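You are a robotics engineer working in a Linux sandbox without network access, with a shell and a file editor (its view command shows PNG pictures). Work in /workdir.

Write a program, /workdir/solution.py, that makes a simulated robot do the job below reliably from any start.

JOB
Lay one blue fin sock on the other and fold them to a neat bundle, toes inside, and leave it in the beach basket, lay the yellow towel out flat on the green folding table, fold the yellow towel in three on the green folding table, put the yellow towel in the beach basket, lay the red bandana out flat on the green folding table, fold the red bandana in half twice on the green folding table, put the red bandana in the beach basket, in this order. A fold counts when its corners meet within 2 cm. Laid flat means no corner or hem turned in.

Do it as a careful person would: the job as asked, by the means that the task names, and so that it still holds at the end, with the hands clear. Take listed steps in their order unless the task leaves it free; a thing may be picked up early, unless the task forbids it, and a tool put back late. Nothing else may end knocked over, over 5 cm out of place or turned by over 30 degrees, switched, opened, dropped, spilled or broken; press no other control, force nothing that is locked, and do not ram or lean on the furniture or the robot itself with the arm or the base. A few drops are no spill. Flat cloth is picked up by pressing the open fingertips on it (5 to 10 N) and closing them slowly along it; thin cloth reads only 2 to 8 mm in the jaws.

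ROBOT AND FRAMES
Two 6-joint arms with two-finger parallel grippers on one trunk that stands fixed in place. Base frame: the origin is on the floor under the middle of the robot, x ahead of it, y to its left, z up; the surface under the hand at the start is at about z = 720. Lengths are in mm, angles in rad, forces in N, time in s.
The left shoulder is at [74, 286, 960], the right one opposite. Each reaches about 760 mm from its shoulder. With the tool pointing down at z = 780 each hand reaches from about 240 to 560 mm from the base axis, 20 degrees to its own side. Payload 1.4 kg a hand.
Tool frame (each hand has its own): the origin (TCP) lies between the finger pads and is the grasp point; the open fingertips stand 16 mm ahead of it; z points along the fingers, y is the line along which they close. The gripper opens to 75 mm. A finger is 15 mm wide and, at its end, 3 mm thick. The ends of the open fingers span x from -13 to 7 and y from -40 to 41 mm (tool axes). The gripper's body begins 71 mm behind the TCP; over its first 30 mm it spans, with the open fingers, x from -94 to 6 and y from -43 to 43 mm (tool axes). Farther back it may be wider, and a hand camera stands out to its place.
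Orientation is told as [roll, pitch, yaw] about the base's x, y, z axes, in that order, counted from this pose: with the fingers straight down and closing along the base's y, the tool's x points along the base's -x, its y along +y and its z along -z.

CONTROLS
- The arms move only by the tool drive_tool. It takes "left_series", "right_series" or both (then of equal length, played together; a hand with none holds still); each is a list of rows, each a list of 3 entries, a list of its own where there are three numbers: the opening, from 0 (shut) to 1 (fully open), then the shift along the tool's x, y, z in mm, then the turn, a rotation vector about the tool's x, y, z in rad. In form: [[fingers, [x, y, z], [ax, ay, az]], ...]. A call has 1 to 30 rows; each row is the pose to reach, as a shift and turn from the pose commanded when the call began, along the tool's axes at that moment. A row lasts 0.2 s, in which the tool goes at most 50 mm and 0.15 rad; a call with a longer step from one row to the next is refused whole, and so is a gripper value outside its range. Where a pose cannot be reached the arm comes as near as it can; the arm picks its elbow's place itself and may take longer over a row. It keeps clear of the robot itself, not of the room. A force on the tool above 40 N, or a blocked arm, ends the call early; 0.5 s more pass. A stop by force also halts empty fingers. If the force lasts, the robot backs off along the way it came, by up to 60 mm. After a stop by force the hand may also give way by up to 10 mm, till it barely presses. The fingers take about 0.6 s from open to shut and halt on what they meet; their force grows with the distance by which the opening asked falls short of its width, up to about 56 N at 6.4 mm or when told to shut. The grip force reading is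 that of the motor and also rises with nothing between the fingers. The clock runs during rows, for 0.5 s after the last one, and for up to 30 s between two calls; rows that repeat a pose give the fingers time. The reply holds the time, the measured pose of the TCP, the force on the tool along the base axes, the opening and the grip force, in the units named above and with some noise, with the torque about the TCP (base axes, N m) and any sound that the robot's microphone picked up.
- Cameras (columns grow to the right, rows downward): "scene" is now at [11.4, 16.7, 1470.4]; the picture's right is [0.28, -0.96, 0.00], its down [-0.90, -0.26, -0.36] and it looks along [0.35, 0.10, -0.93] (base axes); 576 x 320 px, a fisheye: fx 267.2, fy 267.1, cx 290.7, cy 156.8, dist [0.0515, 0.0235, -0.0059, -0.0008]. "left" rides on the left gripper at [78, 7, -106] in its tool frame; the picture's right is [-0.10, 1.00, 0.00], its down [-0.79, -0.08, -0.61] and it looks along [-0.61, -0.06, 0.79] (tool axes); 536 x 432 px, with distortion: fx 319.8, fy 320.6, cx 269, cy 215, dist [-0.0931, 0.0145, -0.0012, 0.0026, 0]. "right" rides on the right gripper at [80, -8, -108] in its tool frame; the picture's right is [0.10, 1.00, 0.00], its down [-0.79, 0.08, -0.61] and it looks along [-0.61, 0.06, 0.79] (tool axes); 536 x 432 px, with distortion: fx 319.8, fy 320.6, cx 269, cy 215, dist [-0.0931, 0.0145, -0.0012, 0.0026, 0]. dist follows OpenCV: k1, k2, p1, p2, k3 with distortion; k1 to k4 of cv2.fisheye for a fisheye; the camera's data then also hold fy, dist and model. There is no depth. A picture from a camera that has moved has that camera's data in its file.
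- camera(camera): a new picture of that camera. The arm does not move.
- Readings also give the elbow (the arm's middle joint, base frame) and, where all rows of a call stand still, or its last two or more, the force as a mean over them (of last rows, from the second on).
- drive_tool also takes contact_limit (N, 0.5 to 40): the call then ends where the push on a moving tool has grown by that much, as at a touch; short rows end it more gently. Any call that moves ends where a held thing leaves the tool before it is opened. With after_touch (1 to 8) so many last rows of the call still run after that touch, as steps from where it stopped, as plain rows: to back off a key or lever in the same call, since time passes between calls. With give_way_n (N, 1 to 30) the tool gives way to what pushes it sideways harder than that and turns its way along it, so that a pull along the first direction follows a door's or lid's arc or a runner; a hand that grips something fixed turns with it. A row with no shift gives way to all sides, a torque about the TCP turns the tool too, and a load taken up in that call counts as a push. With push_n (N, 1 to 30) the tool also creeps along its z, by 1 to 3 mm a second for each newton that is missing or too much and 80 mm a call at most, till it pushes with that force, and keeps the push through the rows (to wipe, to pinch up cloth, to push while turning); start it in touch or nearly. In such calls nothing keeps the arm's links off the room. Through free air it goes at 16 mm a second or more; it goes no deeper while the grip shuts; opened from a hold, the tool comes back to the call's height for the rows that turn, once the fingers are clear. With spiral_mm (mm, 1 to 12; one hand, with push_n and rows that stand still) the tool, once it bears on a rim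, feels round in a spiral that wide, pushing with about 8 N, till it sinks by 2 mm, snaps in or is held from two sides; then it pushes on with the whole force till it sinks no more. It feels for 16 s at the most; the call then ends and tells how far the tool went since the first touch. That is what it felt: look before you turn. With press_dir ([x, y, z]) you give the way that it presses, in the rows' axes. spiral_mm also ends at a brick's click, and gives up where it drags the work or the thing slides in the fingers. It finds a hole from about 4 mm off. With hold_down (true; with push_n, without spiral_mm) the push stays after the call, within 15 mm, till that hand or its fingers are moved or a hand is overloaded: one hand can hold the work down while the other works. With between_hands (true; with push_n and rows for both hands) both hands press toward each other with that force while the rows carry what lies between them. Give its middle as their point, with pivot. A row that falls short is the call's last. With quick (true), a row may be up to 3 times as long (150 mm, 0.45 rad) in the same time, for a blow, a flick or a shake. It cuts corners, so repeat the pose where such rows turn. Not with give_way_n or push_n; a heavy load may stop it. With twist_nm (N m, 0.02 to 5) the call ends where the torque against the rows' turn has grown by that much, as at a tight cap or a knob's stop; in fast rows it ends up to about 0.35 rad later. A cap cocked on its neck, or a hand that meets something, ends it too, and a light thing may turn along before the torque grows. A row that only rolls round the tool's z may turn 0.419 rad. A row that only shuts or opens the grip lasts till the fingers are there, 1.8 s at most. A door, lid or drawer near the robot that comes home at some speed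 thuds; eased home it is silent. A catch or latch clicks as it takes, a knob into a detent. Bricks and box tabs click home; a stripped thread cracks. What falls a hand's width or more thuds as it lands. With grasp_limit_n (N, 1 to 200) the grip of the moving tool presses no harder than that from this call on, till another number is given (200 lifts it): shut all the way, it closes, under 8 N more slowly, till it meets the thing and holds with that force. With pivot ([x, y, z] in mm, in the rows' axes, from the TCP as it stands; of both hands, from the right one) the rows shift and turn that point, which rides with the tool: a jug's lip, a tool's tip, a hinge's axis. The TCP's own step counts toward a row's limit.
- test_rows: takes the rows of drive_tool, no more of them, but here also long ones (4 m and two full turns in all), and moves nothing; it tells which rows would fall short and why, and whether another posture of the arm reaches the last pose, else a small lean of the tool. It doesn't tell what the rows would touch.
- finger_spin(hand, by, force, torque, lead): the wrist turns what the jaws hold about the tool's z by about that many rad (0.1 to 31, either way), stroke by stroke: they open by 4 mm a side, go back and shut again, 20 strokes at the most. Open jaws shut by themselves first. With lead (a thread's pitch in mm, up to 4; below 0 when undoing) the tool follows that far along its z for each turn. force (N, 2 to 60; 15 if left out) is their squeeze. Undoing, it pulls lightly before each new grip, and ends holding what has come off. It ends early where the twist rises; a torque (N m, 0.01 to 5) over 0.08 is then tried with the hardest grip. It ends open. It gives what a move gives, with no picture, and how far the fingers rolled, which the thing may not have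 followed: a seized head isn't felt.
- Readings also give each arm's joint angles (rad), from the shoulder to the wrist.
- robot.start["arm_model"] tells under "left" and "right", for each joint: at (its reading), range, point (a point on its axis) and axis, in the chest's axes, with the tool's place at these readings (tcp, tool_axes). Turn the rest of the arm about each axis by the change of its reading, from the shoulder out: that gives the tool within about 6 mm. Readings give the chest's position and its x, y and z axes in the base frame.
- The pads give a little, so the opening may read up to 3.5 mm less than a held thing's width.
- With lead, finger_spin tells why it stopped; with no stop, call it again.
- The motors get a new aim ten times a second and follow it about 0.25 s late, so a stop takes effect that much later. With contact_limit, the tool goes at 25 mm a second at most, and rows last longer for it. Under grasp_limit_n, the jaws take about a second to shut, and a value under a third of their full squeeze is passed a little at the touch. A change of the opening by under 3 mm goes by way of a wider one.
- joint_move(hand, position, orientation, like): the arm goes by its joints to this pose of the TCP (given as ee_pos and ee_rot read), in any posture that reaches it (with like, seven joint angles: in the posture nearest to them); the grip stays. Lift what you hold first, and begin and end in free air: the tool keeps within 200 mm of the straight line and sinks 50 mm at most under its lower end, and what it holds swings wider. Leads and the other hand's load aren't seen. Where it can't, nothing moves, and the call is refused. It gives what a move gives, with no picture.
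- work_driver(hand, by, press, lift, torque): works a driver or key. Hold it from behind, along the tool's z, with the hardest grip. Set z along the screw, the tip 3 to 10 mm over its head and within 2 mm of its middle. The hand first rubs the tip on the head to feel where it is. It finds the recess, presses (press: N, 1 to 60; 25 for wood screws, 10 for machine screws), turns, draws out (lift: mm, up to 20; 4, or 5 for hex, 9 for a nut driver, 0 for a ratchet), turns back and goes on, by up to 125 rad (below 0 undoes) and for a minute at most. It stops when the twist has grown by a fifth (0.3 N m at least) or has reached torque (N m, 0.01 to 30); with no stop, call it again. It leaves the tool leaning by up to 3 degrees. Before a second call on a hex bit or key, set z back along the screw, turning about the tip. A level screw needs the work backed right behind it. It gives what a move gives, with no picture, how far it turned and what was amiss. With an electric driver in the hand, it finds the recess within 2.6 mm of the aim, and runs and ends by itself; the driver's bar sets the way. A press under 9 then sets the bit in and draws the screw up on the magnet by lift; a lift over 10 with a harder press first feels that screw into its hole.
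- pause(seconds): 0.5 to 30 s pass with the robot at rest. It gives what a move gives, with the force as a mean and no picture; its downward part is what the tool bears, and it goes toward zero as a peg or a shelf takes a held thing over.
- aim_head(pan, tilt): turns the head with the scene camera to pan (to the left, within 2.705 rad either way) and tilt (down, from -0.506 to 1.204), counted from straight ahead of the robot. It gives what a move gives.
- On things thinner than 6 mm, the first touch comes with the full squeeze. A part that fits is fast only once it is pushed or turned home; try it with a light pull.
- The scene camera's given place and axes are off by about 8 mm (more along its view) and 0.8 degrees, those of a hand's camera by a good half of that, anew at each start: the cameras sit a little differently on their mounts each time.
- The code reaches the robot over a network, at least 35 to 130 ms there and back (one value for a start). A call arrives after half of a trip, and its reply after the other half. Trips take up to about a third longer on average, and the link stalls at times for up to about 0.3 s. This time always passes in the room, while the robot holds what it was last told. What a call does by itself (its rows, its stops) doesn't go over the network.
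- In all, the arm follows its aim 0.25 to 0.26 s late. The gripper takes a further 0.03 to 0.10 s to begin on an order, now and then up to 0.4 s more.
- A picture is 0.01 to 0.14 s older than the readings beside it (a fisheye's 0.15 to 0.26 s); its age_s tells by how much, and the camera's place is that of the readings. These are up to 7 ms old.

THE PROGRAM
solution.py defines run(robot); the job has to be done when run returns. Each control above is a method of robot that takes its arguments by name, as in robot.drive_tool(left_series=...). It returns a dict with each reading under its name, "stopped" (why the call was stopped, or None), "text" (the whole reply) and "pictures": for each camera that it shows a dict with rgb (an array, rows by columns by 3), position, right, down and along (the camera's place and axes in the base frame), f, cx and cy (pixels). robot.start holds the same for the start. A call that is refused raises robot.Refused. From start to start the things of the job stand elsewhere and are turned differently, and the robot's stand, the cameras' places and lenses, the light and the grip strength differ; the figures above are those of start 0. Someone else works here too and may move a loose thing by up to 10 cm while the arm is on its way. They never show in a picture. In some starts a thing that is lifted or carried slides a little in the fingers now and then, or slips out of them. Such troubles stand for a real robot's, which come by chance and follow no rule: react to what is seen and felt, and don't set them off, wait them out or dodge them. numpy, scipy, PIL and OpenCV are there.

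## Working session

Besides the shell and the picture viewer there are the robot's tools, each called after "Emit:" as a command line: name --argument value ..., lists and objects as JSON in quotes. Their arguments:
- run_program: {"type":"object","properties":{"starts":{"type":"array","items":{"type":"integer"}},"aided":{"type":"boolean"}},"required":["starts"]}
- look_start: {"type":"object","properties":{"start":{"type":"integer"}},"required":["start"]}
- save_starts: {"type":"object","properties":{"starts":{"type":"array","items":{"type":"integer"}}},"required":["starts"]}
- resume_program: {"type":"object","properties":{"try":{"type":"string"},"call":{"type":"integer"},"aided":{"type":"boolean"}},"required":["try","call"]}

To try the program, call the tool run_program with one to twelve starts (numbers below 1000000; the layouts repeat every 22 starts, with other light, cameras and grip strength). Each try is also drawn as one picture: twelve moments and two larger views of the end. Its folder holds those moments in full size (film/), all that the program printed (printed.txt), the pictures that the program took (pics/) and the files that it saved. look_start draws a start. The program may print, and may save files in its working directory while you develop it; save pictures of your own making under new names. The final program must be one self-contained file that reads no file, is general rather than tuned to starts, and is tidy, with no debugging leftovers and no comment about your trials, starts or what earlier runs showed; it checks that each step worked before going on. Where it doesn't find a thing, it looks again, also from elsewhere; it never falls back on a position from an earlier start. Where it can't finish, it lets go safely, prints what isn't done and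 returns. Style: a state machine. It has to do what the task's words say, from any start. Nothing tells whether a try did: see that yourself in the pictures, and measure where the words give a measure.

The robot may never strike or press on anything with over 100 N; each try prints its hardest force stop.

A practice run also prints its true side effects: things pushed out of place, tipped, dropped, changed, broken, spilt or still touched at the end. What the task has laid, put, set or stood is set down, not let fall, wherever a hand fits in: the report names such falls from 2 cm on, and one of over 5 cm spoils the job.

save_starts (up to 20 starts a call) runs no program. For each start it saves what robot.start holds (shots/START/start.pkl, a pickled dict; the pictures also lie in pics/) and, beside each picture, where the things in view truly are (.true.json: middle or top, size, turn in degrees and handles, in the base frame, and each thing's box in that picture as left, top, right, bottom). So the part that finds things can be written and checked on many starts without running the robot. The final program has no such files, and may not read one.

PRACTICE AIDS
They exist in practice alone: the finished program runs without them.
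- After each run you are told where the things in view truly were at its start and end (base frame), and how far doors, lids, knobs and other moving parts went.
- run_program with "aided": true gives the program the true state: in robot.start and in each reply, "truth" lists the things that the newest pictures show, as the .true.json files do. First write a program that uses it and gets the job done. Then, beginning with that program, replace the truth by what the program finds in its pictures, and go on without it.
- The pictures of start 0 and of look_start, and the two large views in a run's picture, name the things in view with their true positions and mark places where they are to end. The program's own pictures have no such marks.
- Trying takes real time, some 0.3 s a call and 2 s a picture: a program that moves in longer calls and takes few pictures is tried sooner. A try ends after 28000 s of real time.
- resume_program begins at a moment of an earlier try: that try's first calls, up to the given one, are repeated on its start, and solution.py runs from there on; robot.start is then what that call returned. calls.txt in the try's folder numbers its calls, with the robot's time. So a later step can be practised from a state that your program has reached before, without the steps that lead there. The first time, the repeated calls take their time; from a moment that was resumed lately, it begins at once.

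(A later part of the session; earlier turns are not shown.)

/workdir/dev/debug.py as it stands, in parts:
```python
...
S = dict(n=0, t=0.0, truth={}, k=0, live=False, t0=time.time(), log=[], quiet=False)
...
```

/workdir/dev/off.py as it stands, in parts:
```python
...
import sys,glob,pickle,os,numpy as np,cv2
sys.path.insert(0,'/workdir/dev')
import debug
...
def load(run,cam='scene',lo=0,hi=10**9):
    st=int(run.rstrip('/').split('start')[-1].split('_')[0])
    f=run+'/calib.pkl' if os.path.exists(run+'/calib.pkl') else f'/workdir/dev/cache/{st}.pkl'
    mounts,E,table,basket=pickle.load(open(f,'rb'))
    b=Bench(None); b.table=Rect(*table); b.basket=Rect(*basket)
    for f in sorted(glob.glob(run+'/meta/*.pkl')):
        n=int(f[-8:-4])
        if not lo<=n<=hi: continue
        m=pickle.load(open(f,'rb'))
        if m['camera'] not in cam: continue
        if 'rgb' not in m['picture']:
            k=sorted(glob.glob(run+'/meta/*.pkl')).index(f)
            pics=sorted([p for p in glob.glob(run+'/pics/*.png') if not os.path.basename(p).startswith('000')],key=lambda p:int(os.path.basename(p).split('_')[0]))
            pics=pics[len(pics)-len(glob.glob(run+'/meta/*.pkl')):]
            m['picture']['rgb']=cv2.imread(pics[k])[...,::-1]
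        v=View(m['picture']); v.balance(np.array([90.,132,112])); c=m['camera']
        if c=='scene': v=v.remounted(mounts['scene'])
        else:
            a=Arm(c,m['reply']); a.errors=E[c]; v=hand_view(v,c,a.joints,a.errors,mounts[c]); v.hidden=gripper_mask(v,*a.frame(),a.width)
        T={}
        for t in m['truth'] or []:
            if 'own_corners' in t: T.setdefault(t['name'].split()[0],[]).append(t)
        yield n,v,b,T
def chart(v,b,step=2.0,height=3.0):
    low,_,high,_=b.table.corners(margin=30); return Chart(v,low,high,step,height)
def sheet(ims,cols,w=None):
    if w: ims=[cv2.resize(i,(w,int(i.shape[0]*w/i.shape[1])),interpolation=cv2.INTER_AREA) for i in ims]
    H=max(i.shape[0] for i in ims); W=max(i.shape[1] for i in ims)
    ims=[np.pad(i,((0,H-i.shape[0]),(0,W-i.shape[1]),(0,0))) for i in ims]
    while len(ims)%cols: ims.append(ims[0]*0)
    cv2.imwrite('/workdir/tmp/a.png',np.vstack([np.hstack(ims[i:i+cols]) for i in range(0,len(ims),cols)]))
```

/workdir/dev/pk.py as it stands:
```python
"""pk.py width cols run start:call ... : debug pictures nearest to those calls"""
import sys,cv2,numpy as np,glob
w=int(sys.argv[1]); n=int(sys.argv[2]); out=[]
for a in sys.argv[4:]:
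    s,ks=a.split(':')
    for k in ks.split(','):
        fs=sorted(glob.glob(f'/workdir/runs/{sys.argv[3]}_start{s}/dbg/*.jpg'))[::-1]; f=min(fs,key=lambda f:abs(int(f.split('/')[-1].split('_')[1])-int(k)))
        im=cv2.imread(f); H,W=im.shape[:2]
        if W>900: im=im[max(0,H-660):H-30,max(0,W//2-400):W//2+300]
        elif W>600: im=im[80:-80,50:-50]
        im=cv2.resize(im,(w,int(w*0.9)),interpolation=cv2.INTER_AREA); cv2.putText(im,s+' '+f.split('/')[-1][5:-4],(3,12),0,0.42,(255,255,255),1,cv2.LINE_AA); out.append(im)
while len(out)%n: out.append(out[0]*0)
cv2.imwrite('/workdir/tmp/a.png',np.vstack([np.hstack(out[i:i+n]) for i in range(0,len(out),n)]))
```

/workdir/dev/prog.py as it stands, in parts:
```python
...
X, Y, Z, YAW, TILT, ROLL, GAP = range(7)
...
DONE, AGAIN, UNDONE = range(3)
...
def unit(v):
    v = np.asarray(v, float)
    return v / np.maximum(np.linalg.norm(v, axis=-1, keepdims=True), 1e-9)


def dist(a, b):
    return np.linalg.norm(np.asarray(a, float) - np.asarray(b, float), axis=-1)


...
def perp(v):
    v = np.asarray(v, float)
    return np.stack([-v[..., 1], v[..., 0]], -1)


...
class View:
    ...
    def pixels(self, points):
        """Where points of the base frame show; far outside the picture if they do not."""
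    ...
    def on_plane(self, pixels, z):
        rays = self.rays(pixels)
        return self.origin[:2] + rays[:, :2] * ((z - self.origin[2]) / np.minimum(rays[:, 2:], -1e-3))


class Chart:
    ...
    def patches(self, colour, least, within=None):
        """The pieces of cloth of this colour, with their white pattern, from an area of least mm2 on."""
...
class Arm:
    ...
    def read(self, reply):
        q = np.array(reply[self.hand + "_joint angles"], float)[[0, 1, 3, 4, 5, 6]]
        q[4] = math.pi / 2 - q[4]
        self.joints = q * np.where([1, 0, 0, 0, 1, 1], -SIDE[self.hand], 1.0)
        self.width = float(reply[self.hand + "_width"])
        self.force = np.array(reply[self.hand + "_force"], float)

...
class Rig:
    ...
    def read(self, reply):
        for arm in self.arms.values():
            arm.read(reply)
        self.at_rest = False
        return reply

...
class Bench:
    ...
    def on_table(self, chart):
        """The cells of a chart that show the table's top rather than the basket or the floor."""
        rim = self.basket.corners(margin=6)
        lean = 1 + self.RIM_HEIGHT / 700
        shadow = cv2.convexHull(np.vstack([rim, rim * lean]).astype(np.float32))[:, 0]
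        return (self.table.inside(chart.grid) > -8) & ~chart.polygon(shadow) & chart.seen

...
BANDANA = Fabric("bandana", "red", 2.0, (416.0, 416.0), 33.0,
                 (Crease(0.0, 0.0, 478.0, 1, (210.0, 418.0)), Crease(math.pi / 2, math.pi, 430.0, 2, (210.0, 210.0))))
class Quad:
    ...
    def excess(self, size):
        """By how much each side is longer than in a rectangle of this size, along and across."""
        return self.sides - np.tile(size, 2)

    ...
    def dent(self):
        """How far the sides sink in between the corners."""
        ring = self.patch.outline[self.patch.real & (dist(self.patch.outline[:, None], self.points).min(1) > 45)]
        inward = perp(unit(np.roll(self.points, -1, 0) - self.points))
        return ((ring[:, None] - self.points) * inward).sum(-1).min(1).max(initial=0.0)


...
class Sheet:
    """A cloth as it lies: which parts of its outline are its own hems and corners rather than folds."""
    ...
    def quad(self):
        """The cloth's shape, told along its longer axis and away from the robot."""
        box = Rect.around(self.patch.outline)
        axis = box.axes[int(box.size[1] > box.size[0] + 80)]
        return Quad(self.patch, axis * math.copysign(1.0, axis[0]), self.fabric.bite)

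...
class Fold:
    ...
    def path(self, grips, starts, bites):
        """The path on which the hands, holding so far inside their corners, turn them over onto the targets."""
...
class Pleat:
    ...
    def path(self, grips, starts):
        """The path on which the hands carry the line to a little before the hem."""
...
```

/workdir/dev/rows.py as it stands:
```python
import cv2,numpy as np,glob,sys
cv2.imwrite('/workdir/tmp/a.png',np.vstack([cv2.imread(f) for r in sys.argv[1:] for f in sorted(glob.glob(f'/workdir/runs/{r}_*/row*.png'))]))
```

Emit:
resume_program --try "082_start16" --call 175 --aided true

```text
start 16: the program ran to its end; ended at 332 s after 21 calls; force stops 0; side effects: beach towel is still touched; picture: runs/084_start16/film.png
truly, at the start (base frame, mm): beach basket top [523.0, 425.0, 724.0], turned 95.0 degrees; blue fin sock middle [570.0, -76.0, 723.0], its own corners (two of the hem, then the upper outer ends) [[721.0, -184.0, 726.0], [607.0, -1.0, 722.0], [384.0, -17.0, 723.0], [394.0, -92.0, 726.0]], the middle of its top edge [591.0, -97.0, 722.0], 100% lying open; blue fin sock middle [575.0, 100.0, 723.0], its own corners (two of the hem, then the upper outer ends) [[696.0, -41.0, 726.0], [630.0, 165.0, 722.0], [409.0, 203.0, 723.0], [401.0, 128.0, 726.0]], the middle of its top edge [591.0, 75.0, 722.0], 100% lying open; yellow towel middle [624.0, -412.0, 742.0], its own corners [[681.0, -444.0, 723.0], [612.0, -543.0, 723.0], [543.0, -489.0, 732.0], [724.0, -288.0, 759.0]], 26% lying open; green folding table top [450.0, -10.0, 720.0], turned 90.0 degrees; red bandana middle [321.0, -359.0, 754.0], its own corners [[296.0, -369.0, 721.0], [382.0, -233.0, 721.0], [262.0, -358.0, 721.0], [283.0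, -501.0, 721.0]], 15% lying open
truly, at the end (base frame, mm): beach basket top [524.0, 426.0, 724.0], turned 95.0 degrees; blue fin sock middle [652.0, 499.0, 738.0], its own corners (two of the hem, then the upper outer ends) [[702.0, 497.0, 725.0], [627.0, 516.0, 739.0], [615.0, 483.0, 729.0], [666.0, 470.0, 726.0]], the middle of its top edge [702.0, 491.0, 750.0], 33% lying open; blue fin sock middle [661.0, 498.0, 766.0], its own corners (two of the hem, then the upper outer ends) [[686.0, 465.0, 725.0], [667.0, 542.0, 751.0], [617.0, 503.0, 747.0], [651.0, 464.0, 750.0]], the middle of its top edge [675.0, 486.0, 786.0], 31% lying open; yellow towel middle [290.0, -91.0, 757.0], its own corners [[337.0, -254.0, 737.0], [350.0, 38.0, 747.0], [233.0, 87.0, 723.0], [180.0, -202.0, 723.0]], 34% lying open; green folding table top [450.0, -10.0, 720.0], turned 90.0 degrees; red bandana middle [360.0, -454.0, 749.0], its own corners [[375.0, -507.0, 721.0], [332.0, -345.0, 721.0], [290.0, -458.0, 733.0], [321.0, -586.0, 723.0]], 15% lying open
```

```bash
cd /workdir; dev/ev 084 16 . ; python3 dev/rows.py 084
```

```text
[2] start [267 -125 748] 6.60 [0.2 0.7 -0.3] T open 0.37 top 42 sides
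[6] pulled [269 -141 791] 39.60 [-0.1 5.3 -0.6] T open 0.34 top 84 sides
[6] 4.30 [269 106 761] [-0.7 -3.6 0.2]
[9] pulled [274 -156 803] 39.60 [0.7 8 -1.5] T open 0.33 top 96 sides
[9] 4.30 [274 93 767] [-0.1 -6.1 0.2]
[12] pulled [274 -173 812] 39.60 [1.1 10.1 -1.8] T open 0.34 top 106 side
[12] 4.30 [280 78 774] [0.1 -9.7 0.9]
[15] pulled [272 -192 821] 39.20 [1.2 13.3 -3.3] T open 0.33 top 115 side
[15] 4.30 [284 62 783] [-0.6 -13 1.7]
[18] pulled [269 -210 830] 39.40 [2.7 16.6 -3.8] T open 0.34 top 124 side
[18] 4.40 [289 47 794] [-0.9 -16.6 2.3]
[21] pulled [265 -228 840] 39.40 [2.6 20.4 -3.7] T open 0.34 top 134 side
[21] 4.30 [292 31 805] [-2.1 -20.1 1.5]
[21] real 54.47
```

```bash
cd /workdir && for s in 35 2 23 0 3 4 8 10 14; do echo "== $s"; dev/ev 082 $s . | sed '/put the towel in the basket DONE/q' | awk '/\] fold 0/{print prev; f=$0; n=2} n>0&&/QUAD|SETBACK/{print f, $0; n=0} /FLAT/{prev=$0} /LAYERS|\] IN 0|\] IN 1 /{print}' | sed -E 's/T open.*//; s/\[[0-9]+\] QUAD 0//; s/([0-9]\.[0-9][0-9])[0-9]+/\1/g' | cut -c1-165; done
```

```text
== 35
[377] FLAT [-2 1 -1 -1] [-1 2 -0 0] 0 
[377] fold 0 0.26  [322 -26] 3.09 [180 306 180 305] [5 1 2 2] 0 T [[-175 303 3] [-179 8 19] [-5 -3 3] [1 289 3]] top 25
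[407] LAYERS 11.20 11.10 [0.86 0.75 0.66 0.60 0.42] [[71 -45 18] [-62 -45 -33]]
[420] IN 1 0.86 [170 280 144 291] T [[25 -58 26] [43 117 11] [-113 142 69] [-136 -130 16]] top 82
== 2
[355] FLAT [-13 -4 -21 -4] [1 2 -0 1] 6.68 
[355] fold 0 0.26  [322 -6] -3.01 [180 299 178 299] [1 2 2 3] 0 T [[-178 1 8] [-173 296 3] [-1 291 3] [-2 -2 3]] top 23
[393] LAYERS 10.90 10.20 [0.99 0.78 0.64 0.32 0.03] [[74 -40 4] [-60 -51 -23]]
[406] IN 1 0.95 [167 277 168 278] T [[34 123 14] [10 -152 46] [-149 -138 13] [-137 138 39]] top 66
== 23
[390] FLAT [-3 -1 1 -5] [-2 4 1 -1] 0.58 
[390] fold 0 0.26 [393] SETBACK the towel is not where it was seen
[404] FLAT [-4 1 -4 -7] [-1 5 2 -1] 1.22 
[404] fold 0 0  [315 -8] 3.11 [178 311 165 314] [14 2 1 8] 3.16 T [[2 1 4] [-4 295 3] [-156 313 6] [-177 21 6]] top 26
[434] LAYERS 12.50 12.20 [0.98 0.82 0.65 0.28 0.13] [[-70 -39 -28] [55 -36 9]]
[451] LAYERS 8 8 [0.99 0.81 0.71 0.49 0.24] [[-73 -34 -19] [58 -38 12]]
[464] IN 1 0.87 [158 267 163 266] T [[-160 138 18] [-152 -138 31] [-11 -157 48] [15 114 15]] top 69
== 0
[222] FLAT [-12 -3 -21 -4] [4 1 2 0] 8.36 
[222] fold 0 0.26  [326 -5] -2.97 [170 297 168 297] [1 -1 2 3] 0 T [[-163 298 4] [-163 8 22] [5 2 4] [-1 296 4]] top 26
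[260] LAYERS 9.60 9.20 [0.75 0.65 0.43 0.25 0.13] [[67 22 30] [-65 49 -16]]
[273] IN 1 0.94 [175 267 200 275] T [[33 -113 8] [0 122 71] [-161 138 18] [-134 -138 34]] top 71
== 3
[429] FLAT [-3 0 -13 -1] [3 2 1 -2] 3.29 
[429] fold 0 0.26  [311 -38] -3.10 [164 305 177 306] [-0 1 3 11] 0 T [[3 282 6] [-6 -9 8] [-159 -9 12] [-171 288 3]] top 22
[459] LAYERS 8.30 7.90 [0.99 0.84 0.63 0.54 0.39] [[-74 -46 -19] [57 -37 -7]]
[472] IN 1 0.95 [167 277 158 297] T [[-57 -113 9] [20 149 40] [166 116 17] [92 -139 57]] top 62
== 4
[144] FLAT [-0 2 -8 -6] [0 1 1 -4] 2.37 
[144] fold 0 0.26  [315 9] -3.07 [167 296 160 298] [-2 -2 -4 3] 0.11 T [[2 6 3] [-6 296 3] [-159 297 8] [-156 -1 28]] top 28
[183] LAYERS 11.60 11.10 [0.87 0.75 0.54 0.29 0.10] [[-49 -47 -13] [68 -34 16]]
[196] IN 0.99 0.86 [148 278 161 287] T [[-150 139 27] [-148 -137 29] [-2 -141 60] [-2 128 37]] top 67
== 8
[204] FLAT [-8 -6 -7 -9] [2 -1 -1 3] 4.53 
[204] fold 0 0.26  [338 3] 3.05 [179 301 178 300] [2 3 0 -3] 0 T [[-178 5 3] [-170 299 27] [-2 299 3] [-7 5 7]] top 27
[234] LAYERS 11.50 10.30 [0.95 0.83 0.69 0.56 0.25] [[77 -35 24] [-58 -51 -26]]
[247] IN 1 0.93 [169 249 175 278] T [[33 116 9] [5 -122 58] [-154 -143 49] [-143 133 14]] top 69
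== 10
[197] FLAT [-2 -4 -9 -10] [3 -1 3 -5] 5.16 
[197] fold 0 0.26  [311 -4] -3.08 [172 303 171 305] [-1 -2 4 8] 0 T [[0 289 6] [1 -3 3] [-159 -4 25] [-170 290 11]] top 25
[227] LAYERS 6.90 7.10 [0.83 0.71 0.63 0.55 0.40] [[-61 -48 -23] [79 -9 33]]
[240] IN 1 0.88 [160 262 167 281] T [[-148 -133 22] [-126 139 38] [33 127 29] [1 -60 21]] top 58
== 14
[127] FLAT [3 3 -3 1] [-0 4 3 -2] 1.76 
[127] fold 0 0.26  [319 7] -3.09 [168 304 177 306] [2 4 1 7] 0.17 T [[-4 302 3] [-6 7 3] [-161 -1 8] [-177 295 3]] top 21
[157] LAYERS 9.90 9.70 [0.98 0.82 0.68 0.55 0.45] [[-61 -54 -5] [90 -12 27]]
[170] IN 1 0.94 [164 280 162 284] T [[-154 -142 51] [-139 132 8] [18 123 11] [12 -138 57]] top 70
```

```bash
cd /workdir && for s in 35 2 23 0 4 8 10 14; do echo "== $s"; dev/ev 082 $s . | sed '1,/put the towel in the basket DONE/d' | awk '/\] fold 0/{o=fl"\n"; k=0} /FLAT/{fl=$0} /QUAD 0/&&!k++{o=o $0"\n"} /\] fold 1/{o=o q" "$0"\n"} /QUAD 1/{q=$0} /FOLDED/&&k||/READY|\] IN 0|\] IN 1 /{o=o $0"\n"} END{printf "%s",o}' | sed -E 's/T open.*//; s/QUAD ([01]) \[[^]]*\] [^ ]+/Q\1/; s/READY \[[^]]*\] [^ ]+/R/; s/ top [0-9]+//' | cut -c1-165; done
```

```text
== 35
[603] FLAT [-2 0 3 4] [7 -2 -7 3] 2.71 
[626] Q0 [207 411 210 410] [5 3 0 7] 5.05 T [[1 403 6] [-17 19 22] [6 8 1] [-2 410 7]]
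[636] Q1 [415 204 417 203] [0 -1 4 -0] 2.06 T [[-10 -7 7] [-400 16 22] [-414 -5 1] [-5 -5 6]] [636] fold 1 0.40
[651] FOLDED T [[-10 -10 4] [7 4 1] [-5 18 22] [-6 -8 3]]
[664] R [213 204 211 205] T [[-23 -6 2] [-5 4 1] [-10 5 14] [-19 -5 1]]
[684] IN 1 1.18 [216 241 210 242] T [[55 117 15] [35 126 18] [41 121 29] [56 118 13]]
== 2
[493] FLAT [-16 -6 -5 -7] [1 5 4 1] 14.64 
[516] Q0 [216 404 218 406] [5 2 1 2] 12.16 T [[8 400 1] [2 12 1] [-25 3 4] [-28 394 18]]
[526] Q1 [415 219 410 218] [4 -2 1 3] 1.45 T [[-5 -5 1] [-406 -1 1] [-411 24 5] [-8 36 18]] [526] fold 1 0.53
[541] FOLDED T [[-12 -9 1] [-13 20 18] [-80 155 3] [-10 27 10]]
[555] R [203 224 206 221] T [[-2 0 1] [-4 19 17] [-63 160 3] [0 35 10]]
[564] R [205 230 205 226] T [[2 3 1] [-2 22 16] [-68 162 3] [1 38 9]]
[584] IN 1 1.19 [243 254 242 234] T [[8 141 44] [-9 131 43] [-73 -6 23] [-22 127 33]]
== 23
[974] FLAT [-11 -5 1 -5] [5 4 5 2] 3.23 
[1020] Q0 [198 415 217 401] [4 3 9 2] 10.98 T [[4 400 3] [-28 413 6] [-2 1 1] [-9 8 17]]
[1030] Q1 [421 208 416 198] [5 8 -0 -7] 1.99 T [[-9 -1 4] [2 31 6] [-413 8 1] [-405 14 18]] [1030] fold 1 0.43
[1059] FOLDED T [[-12 -22 1] [7 16 4] [-14 13 26] [3 15 20]]
[1097] R [206 212 209 204] T [[-19 -3 2] [-1 32 3] [-17 16 26] [0 32 21]]
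[1117] IN 0.97 1.10 [203 267 200 257] T [[-53 120 11] [-88 119 28] [-64 111 44] [-90 114 42]]
== 0
[1075] FLAT [-4 0 -4 -4] [9 3 14 2] 0.14 
[1098] Q0 [203 406 202 408] [2 -5 -8 5] 3.01 T [[-6 407 11] [-10 410 2] [-6 3 1] [-5 8 10]]
[1108] Q1 [416 200 418 201] [-3 -0 -0 -4] 2.78 T [[-406 198 10] [-411 193 4] [3 206 1] [0 205 11]] [1108] fold 1 0.40
[1123] FOLDED T [[-1 204 7] [-8 192 17] [3 206 1] [0 207 6]]
[1137] R [202 202 206 204] T [[7 202 6] [1 202 16] [9 203 1] [8 204 5]]
[1157] IN 1 1.16 [228 268 217 253] T [[-14 -132 27] [-12 -127 38] [-13 -133 21] [-12 -133 26]]
== 4
[317] FLAT [1 -1 1 2] [1 4 -3 6] 2.42 
[361] Q0 [208 402 207 406] [2 4 -5 4] 6.76 T [[0 399 6] [-1 6 12] [-12 5 20] [-12 391 15]]
[371] Q1 [418 198 418 201] [8 0 -1 3] 0.69 T [[-3 -2 8] [-408 0 12] [-408 11 20] [-10 10 15]] [371] fold 1 0.40
[386] FOLDED T [[-4 -8 3] [1 6 8] [17 0 4] [-5 -4 4]]
[421] R [216 200 212 198] T [[-32 -2 3] [-14 13 6] [-2 7 1] [-30 2 4]]
[441] IN 1 1.14 [212 279 205 239] T [[-1 117 29] [-29 116 31] [-34 130 29] [-8 112 29]]
== 8
[579] FLAT [-0 2 2 -3] [2 7 -2 5] 0 
[602] Q0 [211 404 209 405] [4 1 1 2] 10.51 T [[-3 7 7] [-8 0 1] [-2 400 1] [-6 392 3]]
[611] Q1 [420 198 418 203] [1 -6 -0 2] 3.02 T [[-407 -3 7] [-414 4 1] [-2 -7 1] [-10 -2 3]] [611] fold 1 0.40
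[626] FOLDED T [[3 -3 7] [-17 16 17] [-4 -11 1] [-8 -7 3]]
[639] R [211 206 207 204] T [[1 6 5] [-14 16 18] [-10 -1 1] [-13 1 3]]
[659] IN 1 1.17 [213 230 226 235] T [[2 125 26] [5 107 38] [16 123 17] [14 117 19]]
== 10
[839] FLAT [-7 -4 -1 -5] [6 8 7 12] 0 
[863] Q0 [200 403 199 402] [3 0 6 2] 8.95 T [[-3 402 1] [-1 389 1] [-3 9 20] [-3 3 1]]
[872] Q1 [415 199 409 204] [5 5 1 -3] 3.65 T [[-4 1 1] [-14 0 1] [-403 3 21] [-411 4 1]] [872] fold 1 0.40
[887] FOLDED T [[2 4 1] [-7 -1 1] [7 4 3] [-9 23 18]]
[899] R [210 202 210 203] T [[-3 5 1] [-12 0 1] [2 4 3] [-13 24 18]]
[919] IN 1 1.10 [211 218 218 238] T [[4 129 25] [8 126 27] [0 130 27] [-2 111 41]]
== 14
[247] FLAT [-3 -2 -3 -4] [5 3 5 2] 4.48 
[270] Q0 [208 405 204 405] [3 0 -3 7] 8.22 T [[0 396 7] [-2 400 1] [-4 6 11] [-7 11 18]]
[279] Q1 [417 198 413 198] [5 -0 1 1] 0.68 T [[-9 -5 6] [-4 -4 1] [-411 -3 12] [-405 2 18]] [279] fold 1 0.40
[294] FOLDED T [[5 -10 4] [7 -10 1] [3 -6 10] [6 -11 9]]
[329] R [208 204 210 202] T [[-6 1 5] [-5 0 1] [-15 -1 8] [-8 -2 8]]
[349] IN 1 1.16 [218 223 217 239] T [[22 121 17] [23 122 12] [28 118 19] [27 121 19]]
```

```bash
cd /workdir && cat > dev/fs.py <<'E'
import sys,re,glob,numpy as np
def T(l):
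    s=l.split(' T ')[1].split('top')[0].replace('np.float64','')
    return np.array([float(x) for x in re.findall(r'-?\d+\.?\d*',s)]).reshape(-1,3)
def sides(l): return [int(float(x)) for x in re.findall(r'-?\d+\.?\d*',re.findall(r'\[([^\]]*)\]',l)[2])]
out={0:[],1:[]}
for r in sys.argv[1:]:
  for f in sorted(glob.glob(f'/workdir/runs/{r}_*/log.txt')):
    q=None;k=None;F=None;p=[]
    for l in open(f):
        if '] QUAD' in l and ' T ' in l:
            if F is not None:
                A,B=T(q),T(l); mv=np.argsort(A[:,0])[:2]; st=np.argsort(A[:,0])[2:]
                if k==0:
                    mv=mv[np.argsort(A[mv,1])]; st=st[np.argsort(A[st,1])]; sg=np.array([[1,1,1],[1,-1,1]]); d=lambda X:((X[mv]-X[st])*sg).astype(int).tolist()
                else:
                    sg=np.array([1,1 if A[st,1].mean()<100 else -1,1]); lo=st[F[st,2].argmin()]; o=[i for i in st if i!=lo]+list(mv); d=lambda X:((X[o]-X[lo])*sg).astype(int).tolist()
                out[k].append(f"{f.split('/')[-2][1:].replace('_start','/')}@{q[1:].split()[0]} p{len(p)} bot {(F-A)[st,0].astype(int).tolist()} {d(F)} > {d(B)} {sides(l)}".replace(',',''))
            q=l;F=None
        elif '] fold ' in l: k=int(l.split('fold ')[1][0]); p=[]
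        elif 'PINCH' in l: p.append(l)
        elif 'FOLDED' in l: F=T(l)
for k in out: print('fold',k); print('\n'.join(out[k]))
E
python3 dev/fs.py 076 082
```

```text
fold 0
76/0@95 p2 bot [-11 1] [[-21 8 15] [-8 -1 2]] > [[-3 -1 4] [-3 4 2]] [207 405 200 411]
76/0@332 p1 bot [-10 25] [[-196 46 -2] [-36 -11 5]] > [[-203 34 0] [-33 -5 2]] [218 402 208 406]
76/14@184 p2 bot [3 18] [[-9 6 17] [-15 2 9]] > [[-12 0 15] [-18 4 10]] [206 412 219 411]
76/16@143 p1 bot [9 -7] [[8 4 -3] [4 4 0]] > [[5 2 -1] [7 9 0]] [214 408 199 408]
76/16@392 p1 bot [5 6] [[3 5 2] [6 8 -3]] > [[2 8 0] [3 4 0]] [212 406 211 409]
76/2@181 p1 bot [-18 33] [[-292 139 -11] [-38 15 14]] > [[-319 102 -7] [-35 31 17]] [299 408 319 397]
76/2@309 p1 bot [-9 19] [[-194 27 24] [-37 1 6]] > [[-191 21 18] [-34 10 6]] [214 398 217 407]
76/20@185 p1 bot [-6 8] [[2 3 6] [10 -2 9]] > [[9 6 6] [8 4 10]] [199 407 200 408]
76/20@431 p1 bot [-4 2] [[-3 9 12] [8 7 18]] > [[-2 11 14] [13 13 14]] [206 404 195 405]
82/0@1075 p1 bot [-5 8] [[5 0 10] [7 6 9]] > [[1 5 9] [4 3 9]] [203 406 202 408]
82/10@839 p1 bot [-2 -1] [[1 6 22] [5 5 0]] > [[0 6 19] [2 13 0]] [200 403 199 402]
82/14@247 p1 bot [10 1] [[-6 1 9] [10 2 12]] > [[-3 5 7] [2 4 6]] [208 405 204 405]
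82/2@493 p1 bot [6 33] [[-25 -16 8] [-38 5 19]] > [[-27 -9 3] [-36 6 17]] [216 404 218 406]
82/23@629 p1 bot [-9 30] [[0 12 7] [-2 9 40]] > [[-2 11 7] [3 10 29]] [208 415 190 409]
82/23@974 p4 bot [-2 25] [[-5 5 19] [34 11 -4]] > [[-7 7 16] [32 13 -3]] [198 415 217 401]
82/3@603 p3 bot [5 -4] [[-35 13 13] [-13 11 6]] > [[-27 3 12] [-11 14 3]] [212 408 197 401]
82/3@1090 p1 bot [17 21] [[-26 3 2] [-21 -1 19]] > [[-16 8 9] [-24 9 25]] [199 408 206 408]
82/35@603 p1 bot [16 -8] [[-25 4 19] [2 9 0]] > [[-23 11 21] [3 7 -1]] [207 411 210 410]
82/4@317 p4 bot [8 5] [[-22 5 8] [-13 2 11]] > [[-11 -1 8] [-12 8 9]] [208 402 207 406]
82/8@347 p1 bot [20 -20] [[-36 7 -3] [-182 33 19]] > [[-32 21 3] [-175 39 20]] [222 406 214 413]
82/8@579 p1 bot [3 5] [[5 9 13] [-2 6 4]] > [[5 7 6] [-4 8 2]] [211 404 209 405]
fold 1
76/0@145 p1 bot [3 0] [[-2 2 0] [-8 -5 14] [-3 1 11]] > [[0 4 0] [-7 -6 18] [-5 -1 11]] [205 208 204 207]
76/0@379 p1 bot [30 40] [[30 -210 2] [6 -164 9] [7 -184 4]] > [[31 -208 2] [7 -177 14] [6 -180 -2]] [208 235 211 214]
76/14@228 p1 bot [25 16] [[-5 -19 2] [-4 -4 20] [4 -21 0]] > [[1 -20 4] [-2 -32 8] [11 -26 3]] [191 207 186 201]
76/16@185 p1 bot [-2 -3] [[2 2 0] [-129 110 -2] [-4 15 10]] > [[0 -1 -2] [-6 1 6] [-2 7 6]] [206 202 206 204]
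76/16@434 p1 bot [-3 -5] [[-5 -1 1] [-16 29 8] [1 0 9]] > [[-3 0 2] [-6 -2 6] [4 -1 5]] [210 206 212 205]
76/2@357 p1 bot [-3 -3] [[-17 33 2] [-10 24 12] [-63 190 3]] > [[-18 33 2] [-8 18 11] [-56 191 3]] [208 233 206 233]
76/20@228 p1 bot [-7 -5] [[-4 -8 8] [-21 36 2] [-6 2 3]] > [[-3 -8 6] [-12 8 9] [-2 3 2]] [210 210 208 206]
76/20@473 p1 bot [-2 -3] [[-9 -7 13] [-17 26 23] [3 6 9]] > [[-7 -7 7] [-12 0 23] [4 4 6]] [206 199 204 202]
82/0@1108 p1 bot [0 0] [[-3 -1 5] [-11 14 16] [-4 2 6]] > [[-1 -1 4] [-8 1 15] [-2 1 5]] [203 202 206 204]
82/10@872 p1 bot [7 6] [[9 5 0] [-2 24 17] [14 5 2]] > [[9 5 0] [-1 24 17] [14 4 2]] [210 202 210 204]
82/14@279 p1 bot [14 11] [[-2 0 3] [-4 4 9] [-1 -1 8]] > [[-1 1 4] [-10 -2 7] [-3 -2 7]] [207 204 207 203]
82/2@526 p1 bot [-2 -7] [[2 36 9] [-68 164 2] [-1 29 17]] > [[2 35 9] [-61 160 2] [-2 20 16]] [203 224 206 221]
82/23@662 p1 bot [17 16] [[-2 -2 5] [-2 26 12] [12 8 14]] > [[-2 -3 0] [8 -29 6] [16 -21 0]] [167 218 166 208]
82/23@1030 p2 bot [-3 5] [[19 38 3] [-2 35 25] [15 37 19]] > [[17 35 1] [1 19 24] [18 35 19]] [204 211 209 204]
82/3@654 p1 bot [8 8] [[-14 11 6] [-17 30 24] [-6 34 1]] > [[-13 7 4] [-10 3 27] [-2 25 1]] [191 210 191 209]
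82/3@1123 p1 bot [29 21] [[0 27 25] [-18 41 22] [4 30 24]] > [[-4 28 24] [-22 41 23] [-1 32 24]] [178 212 174 210]
82/35@636 p1 bot [0 -1] [[-4 -2 1] [1 26 19] [13 12 -2]] > [[-4 -1 1] [9 10 13] [14 9 0]] [213 204 211 205]
82/4@371 p1 bot [5 -1] [[-1 4 1] [5 14 5] [21 8 1]] > [[2 4 1] [18 15 3] [30 9 -2]] [216 199 212 198]
82/8@380 p1 bot [23 15] [[-13 183 8] [-11 39 12] [-67 48 1]] > [[-32 179 3] [-23 11 6] [-61 44 1]] [212 229 209 227]
82/8@611 p1 bot [2 -2] [[-4 4 2] [-13 27 16] [7 8 6]] > [[-3 2 2] [-4 17 17] [11 7 4]] [211 206 208 204]
```

```bash
cd /workdir && python3 dev/pk.py 300 5 082 3:1123,1161,654,690 23:662,698 8:347,371,380,416 2:493,516,526,555 23:1020; dev/ev 082 8 . | awk -F'[][]' '$2>=346&&$2<=371' | cut -c1-170; F=full dev/ev 082 8 '^\[(35[0-9]|360) ' | grep -v PINCH | cut -c1-120 | tail -19
```

```text
[346] FLAT [-12 -5 2 -0] [3 -2 7 4] 7.16 T open 0.96 top 18 sides [381 402 412 404] z [16 9 1 1] in [3 8 23 7]
[346] STATE lay the out flat DONE
[347] QUAD 0 [470 -4] 0.04 [404 411 417 416] [3 -2 7 4] 6.92 T [[1 8 16] [-401 -1 9] [-400 411 1] [3 389 1]] top 18
[347] FLAT [-12 -5 1 -0] [3 -2 7 4] 6.92 T open 0.96 top 18 sides [381 402 412 404] z [16 9 1 1] in [2 8 23 7]
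[347] fold 0 0.43
[355] PINCH 0 0.04 [[268 186] -0.17 0.5 0.5 0.4 #2:30 [283 -212] 0.35 0.5 1.8 1.8 #1:7]
[359] FOLDED T [[21 8 9] [-15 15 6] [-199 362 20] [-17 395 1]] top 32
[359] stroke right [689 -209] [0.74 -0.68] 0 [509 -44]
[363] stroke left [681 216] [0.68 0.74] 0 [516 35]
[371] QUAD 0 [583 -9] 0.11 [222 406 214 413] [4 4 -2 4] 11.74 T [[2 8 2] [-30 29 5] [-182 362 21] [-7 401 1]] top 30
[371] STATE fold the in half DONE
[353] pinch {left: [264 189 718] [0.4 0  4.7] -5 right: [275 -216 720] [-0.7 -0.3 2.9] -5}
[354] l [278.18 178.86 715.42 -2.13 0.49 0.01 0 ] off [-2 -1 4] F [-1.6 0.5 6 ] w 0.50
[354] r [295.14 -208.83 715.32 2.04 0.49 -0.01 0 ] off [-5 3 5] F [-1.6 -0.9 5.7] w 1.80
[354] width {left: 0.5 right: 1.8}
[355] l [287.17 174.04 734 -2.14 0.5 0.04 0 ] off [-3 1 -2] F [0.9 -0.6 -2 ] w 0.40
[355] r [302.57 -201.52 734 2.05 0.5 -0.04 0 ] off [-2 3 2] F [1.2 0.1 0 ] w 1.80
[356] l [656.32 184.11 729 -0.74 0.57 0.04 0 ] off [1 2 4] F [-4.6 0.7 0.6] w 0.40
[356] r [661.35 -180.11 729 0.83 0.63 -0.09 0 ] off [-2 1 6] F [3.3 0.7 0.1] w 1.90
[356] arrived [0.4 [1 2 4] [-0.74 0.57 0.04] 1.9 [-2 1 6] [0.83 0.63 -0.09]]
[357] l [663.89 192.36 729.47 -0.74 0.57 0.04 22.4 ] off [2 -3 4] F [-1.9 0.3 0 ] w 22
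[357] r [670.15 -188.19 730.13 0.83 0.63 -0.09 23.9 ] off [2 2 10] F [1.3 -0.2 -0.1] w 24.30
[358] l [689.59 220.35 729.86 -0.74 0.62 0.08 22.4 ] off [3 1 1] F [4.6 0.2 -0.9] w 22
[358] r [698.14 -213.89 731.04 0.83 0.72 -0.17 23.9 ] off [1 2 5] F [3.5 -0.5 -1.1] w 24.30
[359] l [663.89 192.36 774.47 -0.74 0.57 0.04 75 ] off [-2 1 -7] F [-2.2 -0.3 0.5] w 75
[359] r [670.15 -188.19 775.13 0.83 0.65 -0.11 75 ] off [-3 1 -2] F [3.3 -0.6 -0.9] w 75
[359] FOLDED T [[21 8 9] [-15 15 6] [-199 362 20] [-17 395 1]] top 32
[359] stroke right [689 -209] [0.74 -0.68] 0 [509 -44]
[360] l [508.54 -43.68 780 0.25 -0.17 -0.68 40 ] off [2 -0 3] F [-3.2 1.2 0 ] w 40.10
[360] r [626.41 -151.88 780 0.83 0.4 -0.26 2 ] off [0 -1 6] F [0.2 0.2 0.5] w 3.10
```

View /workdir/tmp/a.png

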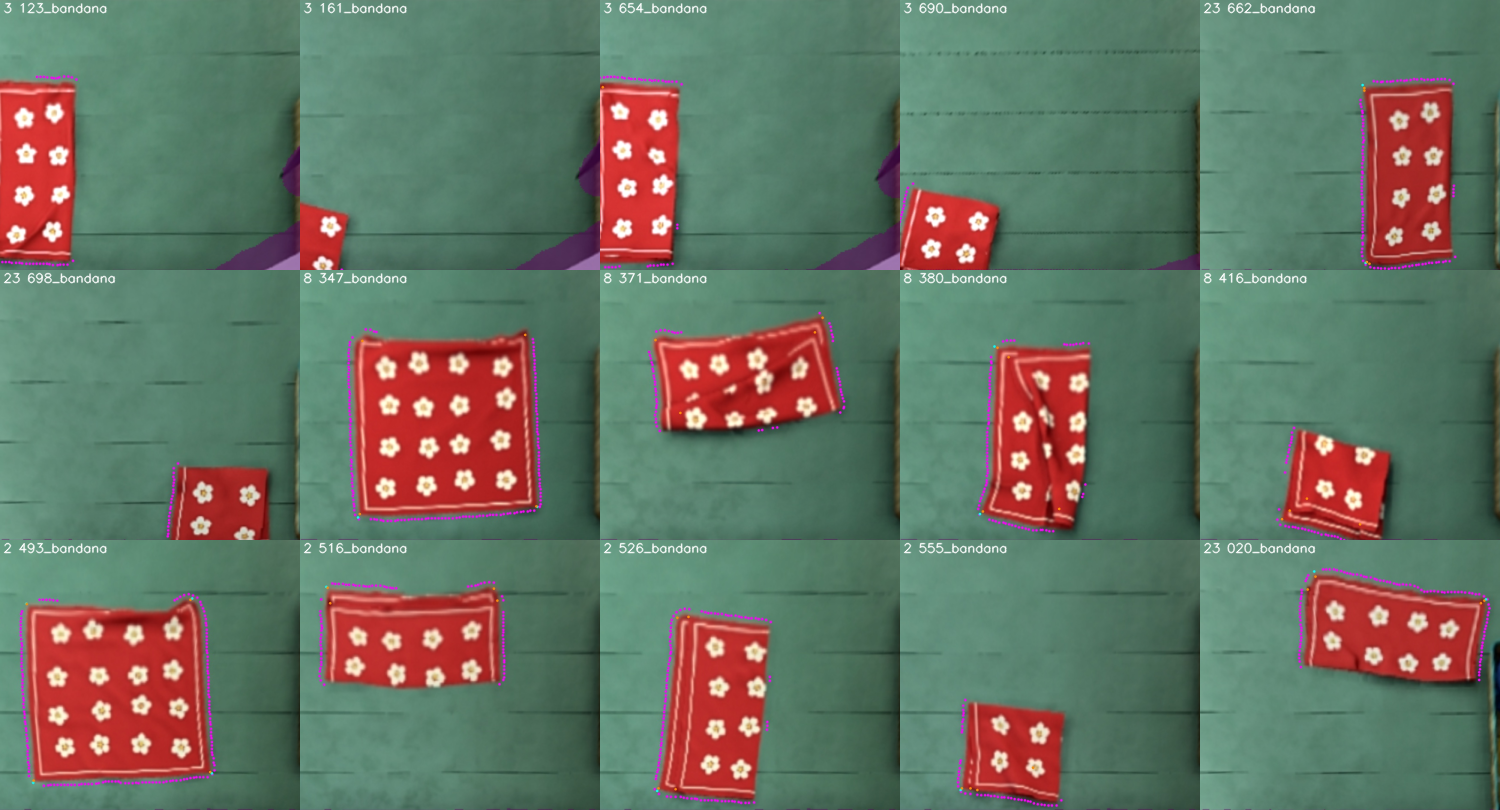

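```bash
cd /workdir && grep -l "H" runs/*/variant.txt | while read f; do echo "$(dirname $f | cut -c6-) $(cat $f)"; done | cut -c1-110 | tail -24; for r in runs/076_* runs/082_*; do grep -A1 "\] arrived" $r/full.txt | grep arrived | dev/lg | sed -E 's/^\[([0-9]+) [^]]*\] arrived \[([0-9.]+) \[[^]]*\] \[[^]]*\] ([0-9.]+).*/\1:\2,\3/' | sed "s|^|$(echo $r | sed 's/runs.0//; s/_start/./')@|"; done | tr '\n' ' '; cat > tmp/t9.py <<'E'
import sys,re; sys.path.insert(0,'/workdir/dev')
from off import *
debug.S['quiet']=True
for run in sorted(glob.glob('/workdir/runs/082_*')+glob.glob('/workdir/runs/076_*')):
    L=open(run+'/log.txt').read()
    for m in re.finditer(r'\[(\d+) \d+s\] QUAD 0[^\n]*\n(\[\d+ \d+s\] FLAT[^\n]*\n)?\[\d+ \d+s\] fold 0[^\n]*\n[^\n]*PINCH bandana',L):
        n=int(m.group(1))
        try: k,v,b,T=list(load(run,'scene',n,n))[0]
        except Exception as e: continue
        c=chart(v,b); s=Sheet(c.patches('red',3000,b.on_table(c))[0],BANDANA); q=s.quad(); ring=s.patch.outline
        inward=perp(unit(np.roll(q.points,-1,0)-q.points)); side=((ring[:,None]-q.points)*inward).sum(-1).argmin(1); far=dist(ring[:,None],q.points).min(1)>45
        print(run[15:].replace('_start','/'),n,[int(100*s.hems[far&(side==i)].mean()) for i in range(4)],q.excess((416,416)).astype(int),int(q.dent()),end=' | ')
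E
python3 tmp/t9.py
```

```text
029_start4 phi=70,a=31,b=11,tw=0.5,H=130,sweep=25
76.0@111:1.8,1.6 76.0@157:1.7,3.1 76.0@342:1.7,0.9 76.0@391:2.4,2.5 76.0@546:2.0,2.0 76.14@200:2.0,2.7 76.14@240:2.4,2.2 76.16@152:2.1,2.1 76.16@197:2.6,1.8 76.16@401:2.1,2.1 76.16@446:2.7,2.0 76.2@191:1.9,1.1 76.2@319:1.8,0.8 76.2@369:2.0,1.9 76.20@195:1.8,1.9 76.20@240:2.3,2.7 76.20@440:1.8,1.8 76.20@485:2.5,2.0 82.0@1084:2.0,1.8 82.0@1120:2.5,2.2 82.10@848:1.7,2.5 82.10@884:2.2,3.1 82.14@256:2.0,2.6 82.14@291:3.1,2.0 82.2@502:2.4,1.7 82.2@538:1.9,2.5 82.23@638:2.0,2.0 82.23@674:3.1,1.9 82.23@1004:2.1,1.7 82.23@1056:3.3,2.8 82.3@628:1.8,1.8 82.3@666:3.5,2.9 82.3@1099:2.7,2.4 82.3@1135:2.4,2.7 82.35@612:1.6,2.7 82.35@648:1.8,2.1 82.4@347:2.1,2.2 82.4@383:2.9,2.1 82.8@356:0.4,1.9 82.8@392:1.5,2.2 82.8@588:1.5,1.9 82.8@623:2.3,2.4 76/0 95 [100, 96, 100, 100] [ 3 -5 -3 -2] 2 | 76/0 332 [100, 20, 100, 100] [ 0 -2 -9 -3] 8 | 76/0 537 [100, 97, 100, 98] [-1 -3  1 -2] 1 | 76/14 184 [100, 97, 100, 97] [-12   0   2  -6] 2 | 76/16 143 [100, 96, 100, 100] [ 3  0 -7  0] 0 | 76/16 392 [100, 99, 100, 100] [ 1  0 -1  1] 2 | 76/2 138 [100, 92, 100, 100] [  0  -9  -4 -13] 2 | 76/20 185 [100, 80, 100, 100] [-2  0  0 -2] 0 | 76/20 431 [100, 76, 100, 100] [ 1 -1  1 -3] 0 | 82/0 1075 [100, 91, 100, 99] [-3  0 -3 -3] 0 | 82/10 839 [100, 89, 100, 100] [-7 -4 -1 -5] 0 | 82/14 247 [100, 99, 100, 99] [-3 -1 -3 -3] 4 | 82/2 493 [100, 20, 100, 100] [-16  -5  -4  -7] 14 | 82/23 629 [100, 100, 100, 100] [-1 -2  2 -3] 0 | 82/23 974 [100, 99, 100, 100] [-11  -4   0  -5] 3 | 82/3 1090 [100, 92, 100, 97] [ -9  -3 -13  -2] 0 | 82/35 603 [100, 87, 100, 100] [-2  0  3  3] 2 | 82/4 317 [100, 99, 100, 100] [0 0 0 2] 2 | 82/8 347 [100, 5, 100, 100] [-12  -5   1   0] 6 | 82/8 579 [100, 81, 100, 100] [ 0  2  1 -3] 0 | 
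```

```bash
cd /workdir && cat > dev/sp <<'E'
#!/bin/sh
# sp RUN start from to : compact story of a lay-out
W=260 /workdir/dev/ev $1 $2 . | awk -F'[][]' -v a=$3 -v b=$4 '$2>=a&&$2<=b' | sed -nE 's/^\[([0-9]+)\] taut ([0-9]+)[^ ]* \[[^ ]+ ([^ ]+) [^ ]+ ([^ ]+)\] length ([0-9]+) ([0-9]+) flip \[(.) (.)\].*/\n\1 T\2 \3\4 L\5 f\7\8/p; s/^\[([0-9]+)\] single.*/\n\1 single/p; s/.*\] slide .*/ slide/p; s/.*\] stroke .*/ stroke/p; s/.*\] lay [0-9].*/ ~/p; s/.*FLAT (\[[^]]*\]) (\[[^]]*\]) ([0-9]+).*/ \1\2\3/p; s/^\[([0-9]+)\] SETBACK (.{0,70}).*/ !\1 \2/p; s/.*\] (fold [01]).*/ \1/p; s/.*STATE.* (UN)?DONE/ \1DONE/p' | tr '\n' '\r' | sed 's/\r\r/\n/g; s/\r//g'; echo
E
chmod +x dev/sp; dev/sp 082 0 274 1074; dev/sp 082 10 241 838; grep -h "PINCH bandana" runs/0{76,82}_*/log.txt | dev/lg | grep -oE " [0-9.]+ [0-9.]+ #" | awk '{print $2}' | awk '$1<1.8{c[$1]++}END{for(k in c)print k":"c[k]}' | sort -n | tr '\n' ' '
```

```text
280 single
310 T314 #3:24#2:12 L224 f00
332 T255 #3:19#0:137 L428 f00 [-2 -43 -2 -57][8 -12 5 7]1 slide [-55 -6 -54 -11][6 7 -2 5]3
362 T394 #2:19#3:14 L416 f00 ~ ~ [2 0 2 -2][4 -2 25 1]0
400 T375 #2:6#3:21 L388 f00 ~ ~ [-4 -1 -8 -9][5 -0 24 0]0 slide [-1 -3 -10 -4][2 26 1 3]0
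454 T380 #3:12#0:20 L432 f00 ~ ~ [-3 0 -4 -4][5 23 3 1]0 slide [-3 -1 -8 -3][23 2 -1 5]0
494 T371 #3:12#2:22 L412 f11 ~ ~ [-14 -5 -21 -2][24 7 0 3]16
526 T366 #0:14#1:25 L404 f00 ~ ~ [-4 3 3 -1][17 4 19 2]0
557 T383 #3:31#2:9 L404 f11 ~ ~ [-16 -10 -5 -0][8 5 34 3]55
589 T346 #0:45#1:13 L404 f00 ~ ~ [-1 -8 -5 -2][21 5 15 2]24
621 T306 #0:9#1:54 L412 f00 [-1 1 3 -7][21 4 18 4]0
650 T373 #0:20#1:24 L348 f00 ~ ~ [-9 1 -21 -15][50 3 20 -5]55
683 T378 #3:29#2:20 L384 f11 ~ ~ [-19 -10 -1 -1][8 -4 36 1]45
716 T352 #0:38#1:11 L408 f00 ~ ~ [-2 1 -1 -1][22 3 18 -0]0
766 T309 #0:25#1:75 L464 f00 [-21 -8 -5 -9][44 5 18 6]61
789 T353 #3:22#2:9 L476 f11 ~ [-2 -4 -2 -1][10 1 17 3]1
813 T388 #0:18#1:13 L400 f00 ~ ~ [-0 3 2 -0][22 1 20 -1]0
860 T306 #0:10#1:54 L392 f00 [-2 0 -6 -7][21 -1 18 5]0 !882 the left arm cannot reach [217 119 759] [-12 0 -1 -8][19 -1 18 2]0
899 T355 #3:20#2:24 L420 f11 ~ ~ [-1 -2 -1 -4][21 -4 17 2]0
931 T367 #0:17#1:17 L404 f00 ~ ~ [-4 4 5 -2][20 2 19 0]0
964 T287 #0:12#1:78 L404 f00 [-21 -31 -22 -21][57 3 39 -9]70
988 T309 #3:62#2:16 L492 f11 slide
1020 T351 #1:51#2:28 L464 f11 ~ ~ [-13 -18 7 -4][19 -8 46 5]59
1053 T361 #0:12#3:36 L416 f00 ~ ~ [-3 0 -4 -4][9 3 14 2]0 DONE
244 single
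279 T463 #1:33#3:34 L272 f00
304 T368 #1:8#0:14 L412 f01 ~ ~ [-22 -28 -22 -62][5 -5 -18 36]36 slide [-12 -66 -4 -36][2 -6 9 40]55
365 T374 #3:14#0:15 L436 f00 ~ ~ [-37 -2 -53 -7][-1 14 5 3]4
396 T373 #2:39#1:18 L400 f11 ~ ~ [-4 -4 -10 -2][4 16 4 10]0
445 T381 #3:18#0:14 L392 f00 ~ ~ [-4 -3 -9 -6][2 18 4 11]0
485 T330 #3:67#0:13 L460 f00 [-26 -27 -15 -56][-8 18 2 1]13
506 T357 #2:7#1:20 L432 f11 ~ [-6 -5 -10 -4][1 18 4 4]0
562 T614 #3:15#3:616 L508 f00 !565 a move fell short: stopped in row 10 right hand: the force on the tool slide
597 T434 #2:130#3:15 L340 f00 !599 a move fell short: out of reach
622 T404 #1:86#3:79 L256 f00
643 T378 #1:28#0:7 L400 f11 ~ ~ [-14 -7 -9 -4][7 -2 12 5]19 stroke [-14 -11 -15 -12][6 1 13 4]23 stroke [-15 -12 -14 -10][6 3 11 6]23
689 T384 #2:6#3:9 L408 f00 ~ ~ [-6 0 -2 -4][1 3 14 5]0 slide [-10 -6 -3 -5][4 2 5 16]0 !719 the is not where it was seen [-10 -6 -3 -5][5 1 5 16]0
735 T334 #1:20#2:1 L436 f00 ~ [-14 -24 -2 -6][5 13 4 13]24 stroke [-19 -18 -4 -8][5 10 4 14]22 stroke [-13 -17 -5 -13][4 8 3 12]19
774 T372 #0:8#3:12 L412 f11 ~ ~ [-31 -9 -23 -3][5 -2 5 15]6
827 T339 #1:45#2:8 L416 f00 ~ [-7 -4 -1 -5][6 8 7 12]0 DONE
0.0:35 0.1:8 0.2:6 0.3:3 0.4:2 0.5:2 0.8:1 1.1:2 1.3:3 1.4:2 1.5:8 1.6:16 1.7:23 
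```

```bash
cd /workdir && cat > tmp/t9.py <<'E'
import sys,re; sys.path.insert(0,'/workdir/dev')
from off import *
ims=[]
for s,lo,hi,mx in((0,385,560,10),(0,940,1080,8),(10,385,510,6)):
    k=0
    for n,v,b,T in load(f'/workdir/runs/082_start{s}',('left','right'),lo,hi):
        if 'red' not in T: continue
        C=np.array(T['red'][0]['own_corners']); tip=v.on_plane(np.array([[268,190]]),721)[0]; i=dist(C[:,:2],tip).argmin(); u=v.pixels(C[i:i+1])[0].astype(int)
        if not(0<u[0]<536 and 0<u[1]<432): continue
        im=np.pad(v.rgb,((100,100),(100,100),(0,0)))[u[1]:u[1]+200,u[0]:u[0]+200,::-1].copy(); cv2.putText(im,f'{s} {n} #{i} z{C[i,2]-720:.0f}',(2,14),0,0.5,(255,255,255),1); ims.append(im); k+=1
        if k>=mx: break
sheet(ims,8)
E
python3 tmp/t9.py; for s in 0; do dev/ev 082 $s 'FLAT' | awk -F'[][]' '$2>=380&&$2<=1075' | sed -E 's/FLAT.* z /z/' | tr '\n' ' '; done
```

```text
[381] z[7 1 1 7] in [8 7 52 4] [419] z[4 1 1 10] in [8 6 52 3] [427] z[4 1 1 10] in [4 55 4 2] [474] z[7 1 1 7] in [10 54 9 6] [482] z[2 1 1 7] in [47 7 5 4] [513] z[2 1 2 21] in [48 26 31 1] [545] z[3 1 1 10] in [20 9 22 6] [576] z[6 2 2 11] [608] z[3 1 2 1] in [20 10 25 4] [630] z[6 1 2 3] in [45 9 18 9] [671] z[8 9 2 3] [702] z[5 5 12 1] [737] z[8 1 1 3] in [21 8 19 10] [777] z[11 3 1 5] [800] z[12 7 8 1] in [8 12 21 6] [832] z[1 1 4 1] in [21 8 46 7] [871] z[10 1 3 1] in [45 6 18 19] [887] z[10 1 3 1] in [42 6 17 10] [918] z[8 1 14 1] in [43 12 19 6] [950] z[7 1 2 1] in [20 9 19 7] [975] z[7 1 1 1] [1039] z[3 40 14 17] [1074] z[3 26 1 14] in [12 12 28 6] [1075] z[3 26 1 14] in [12 12 28 6] 
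```

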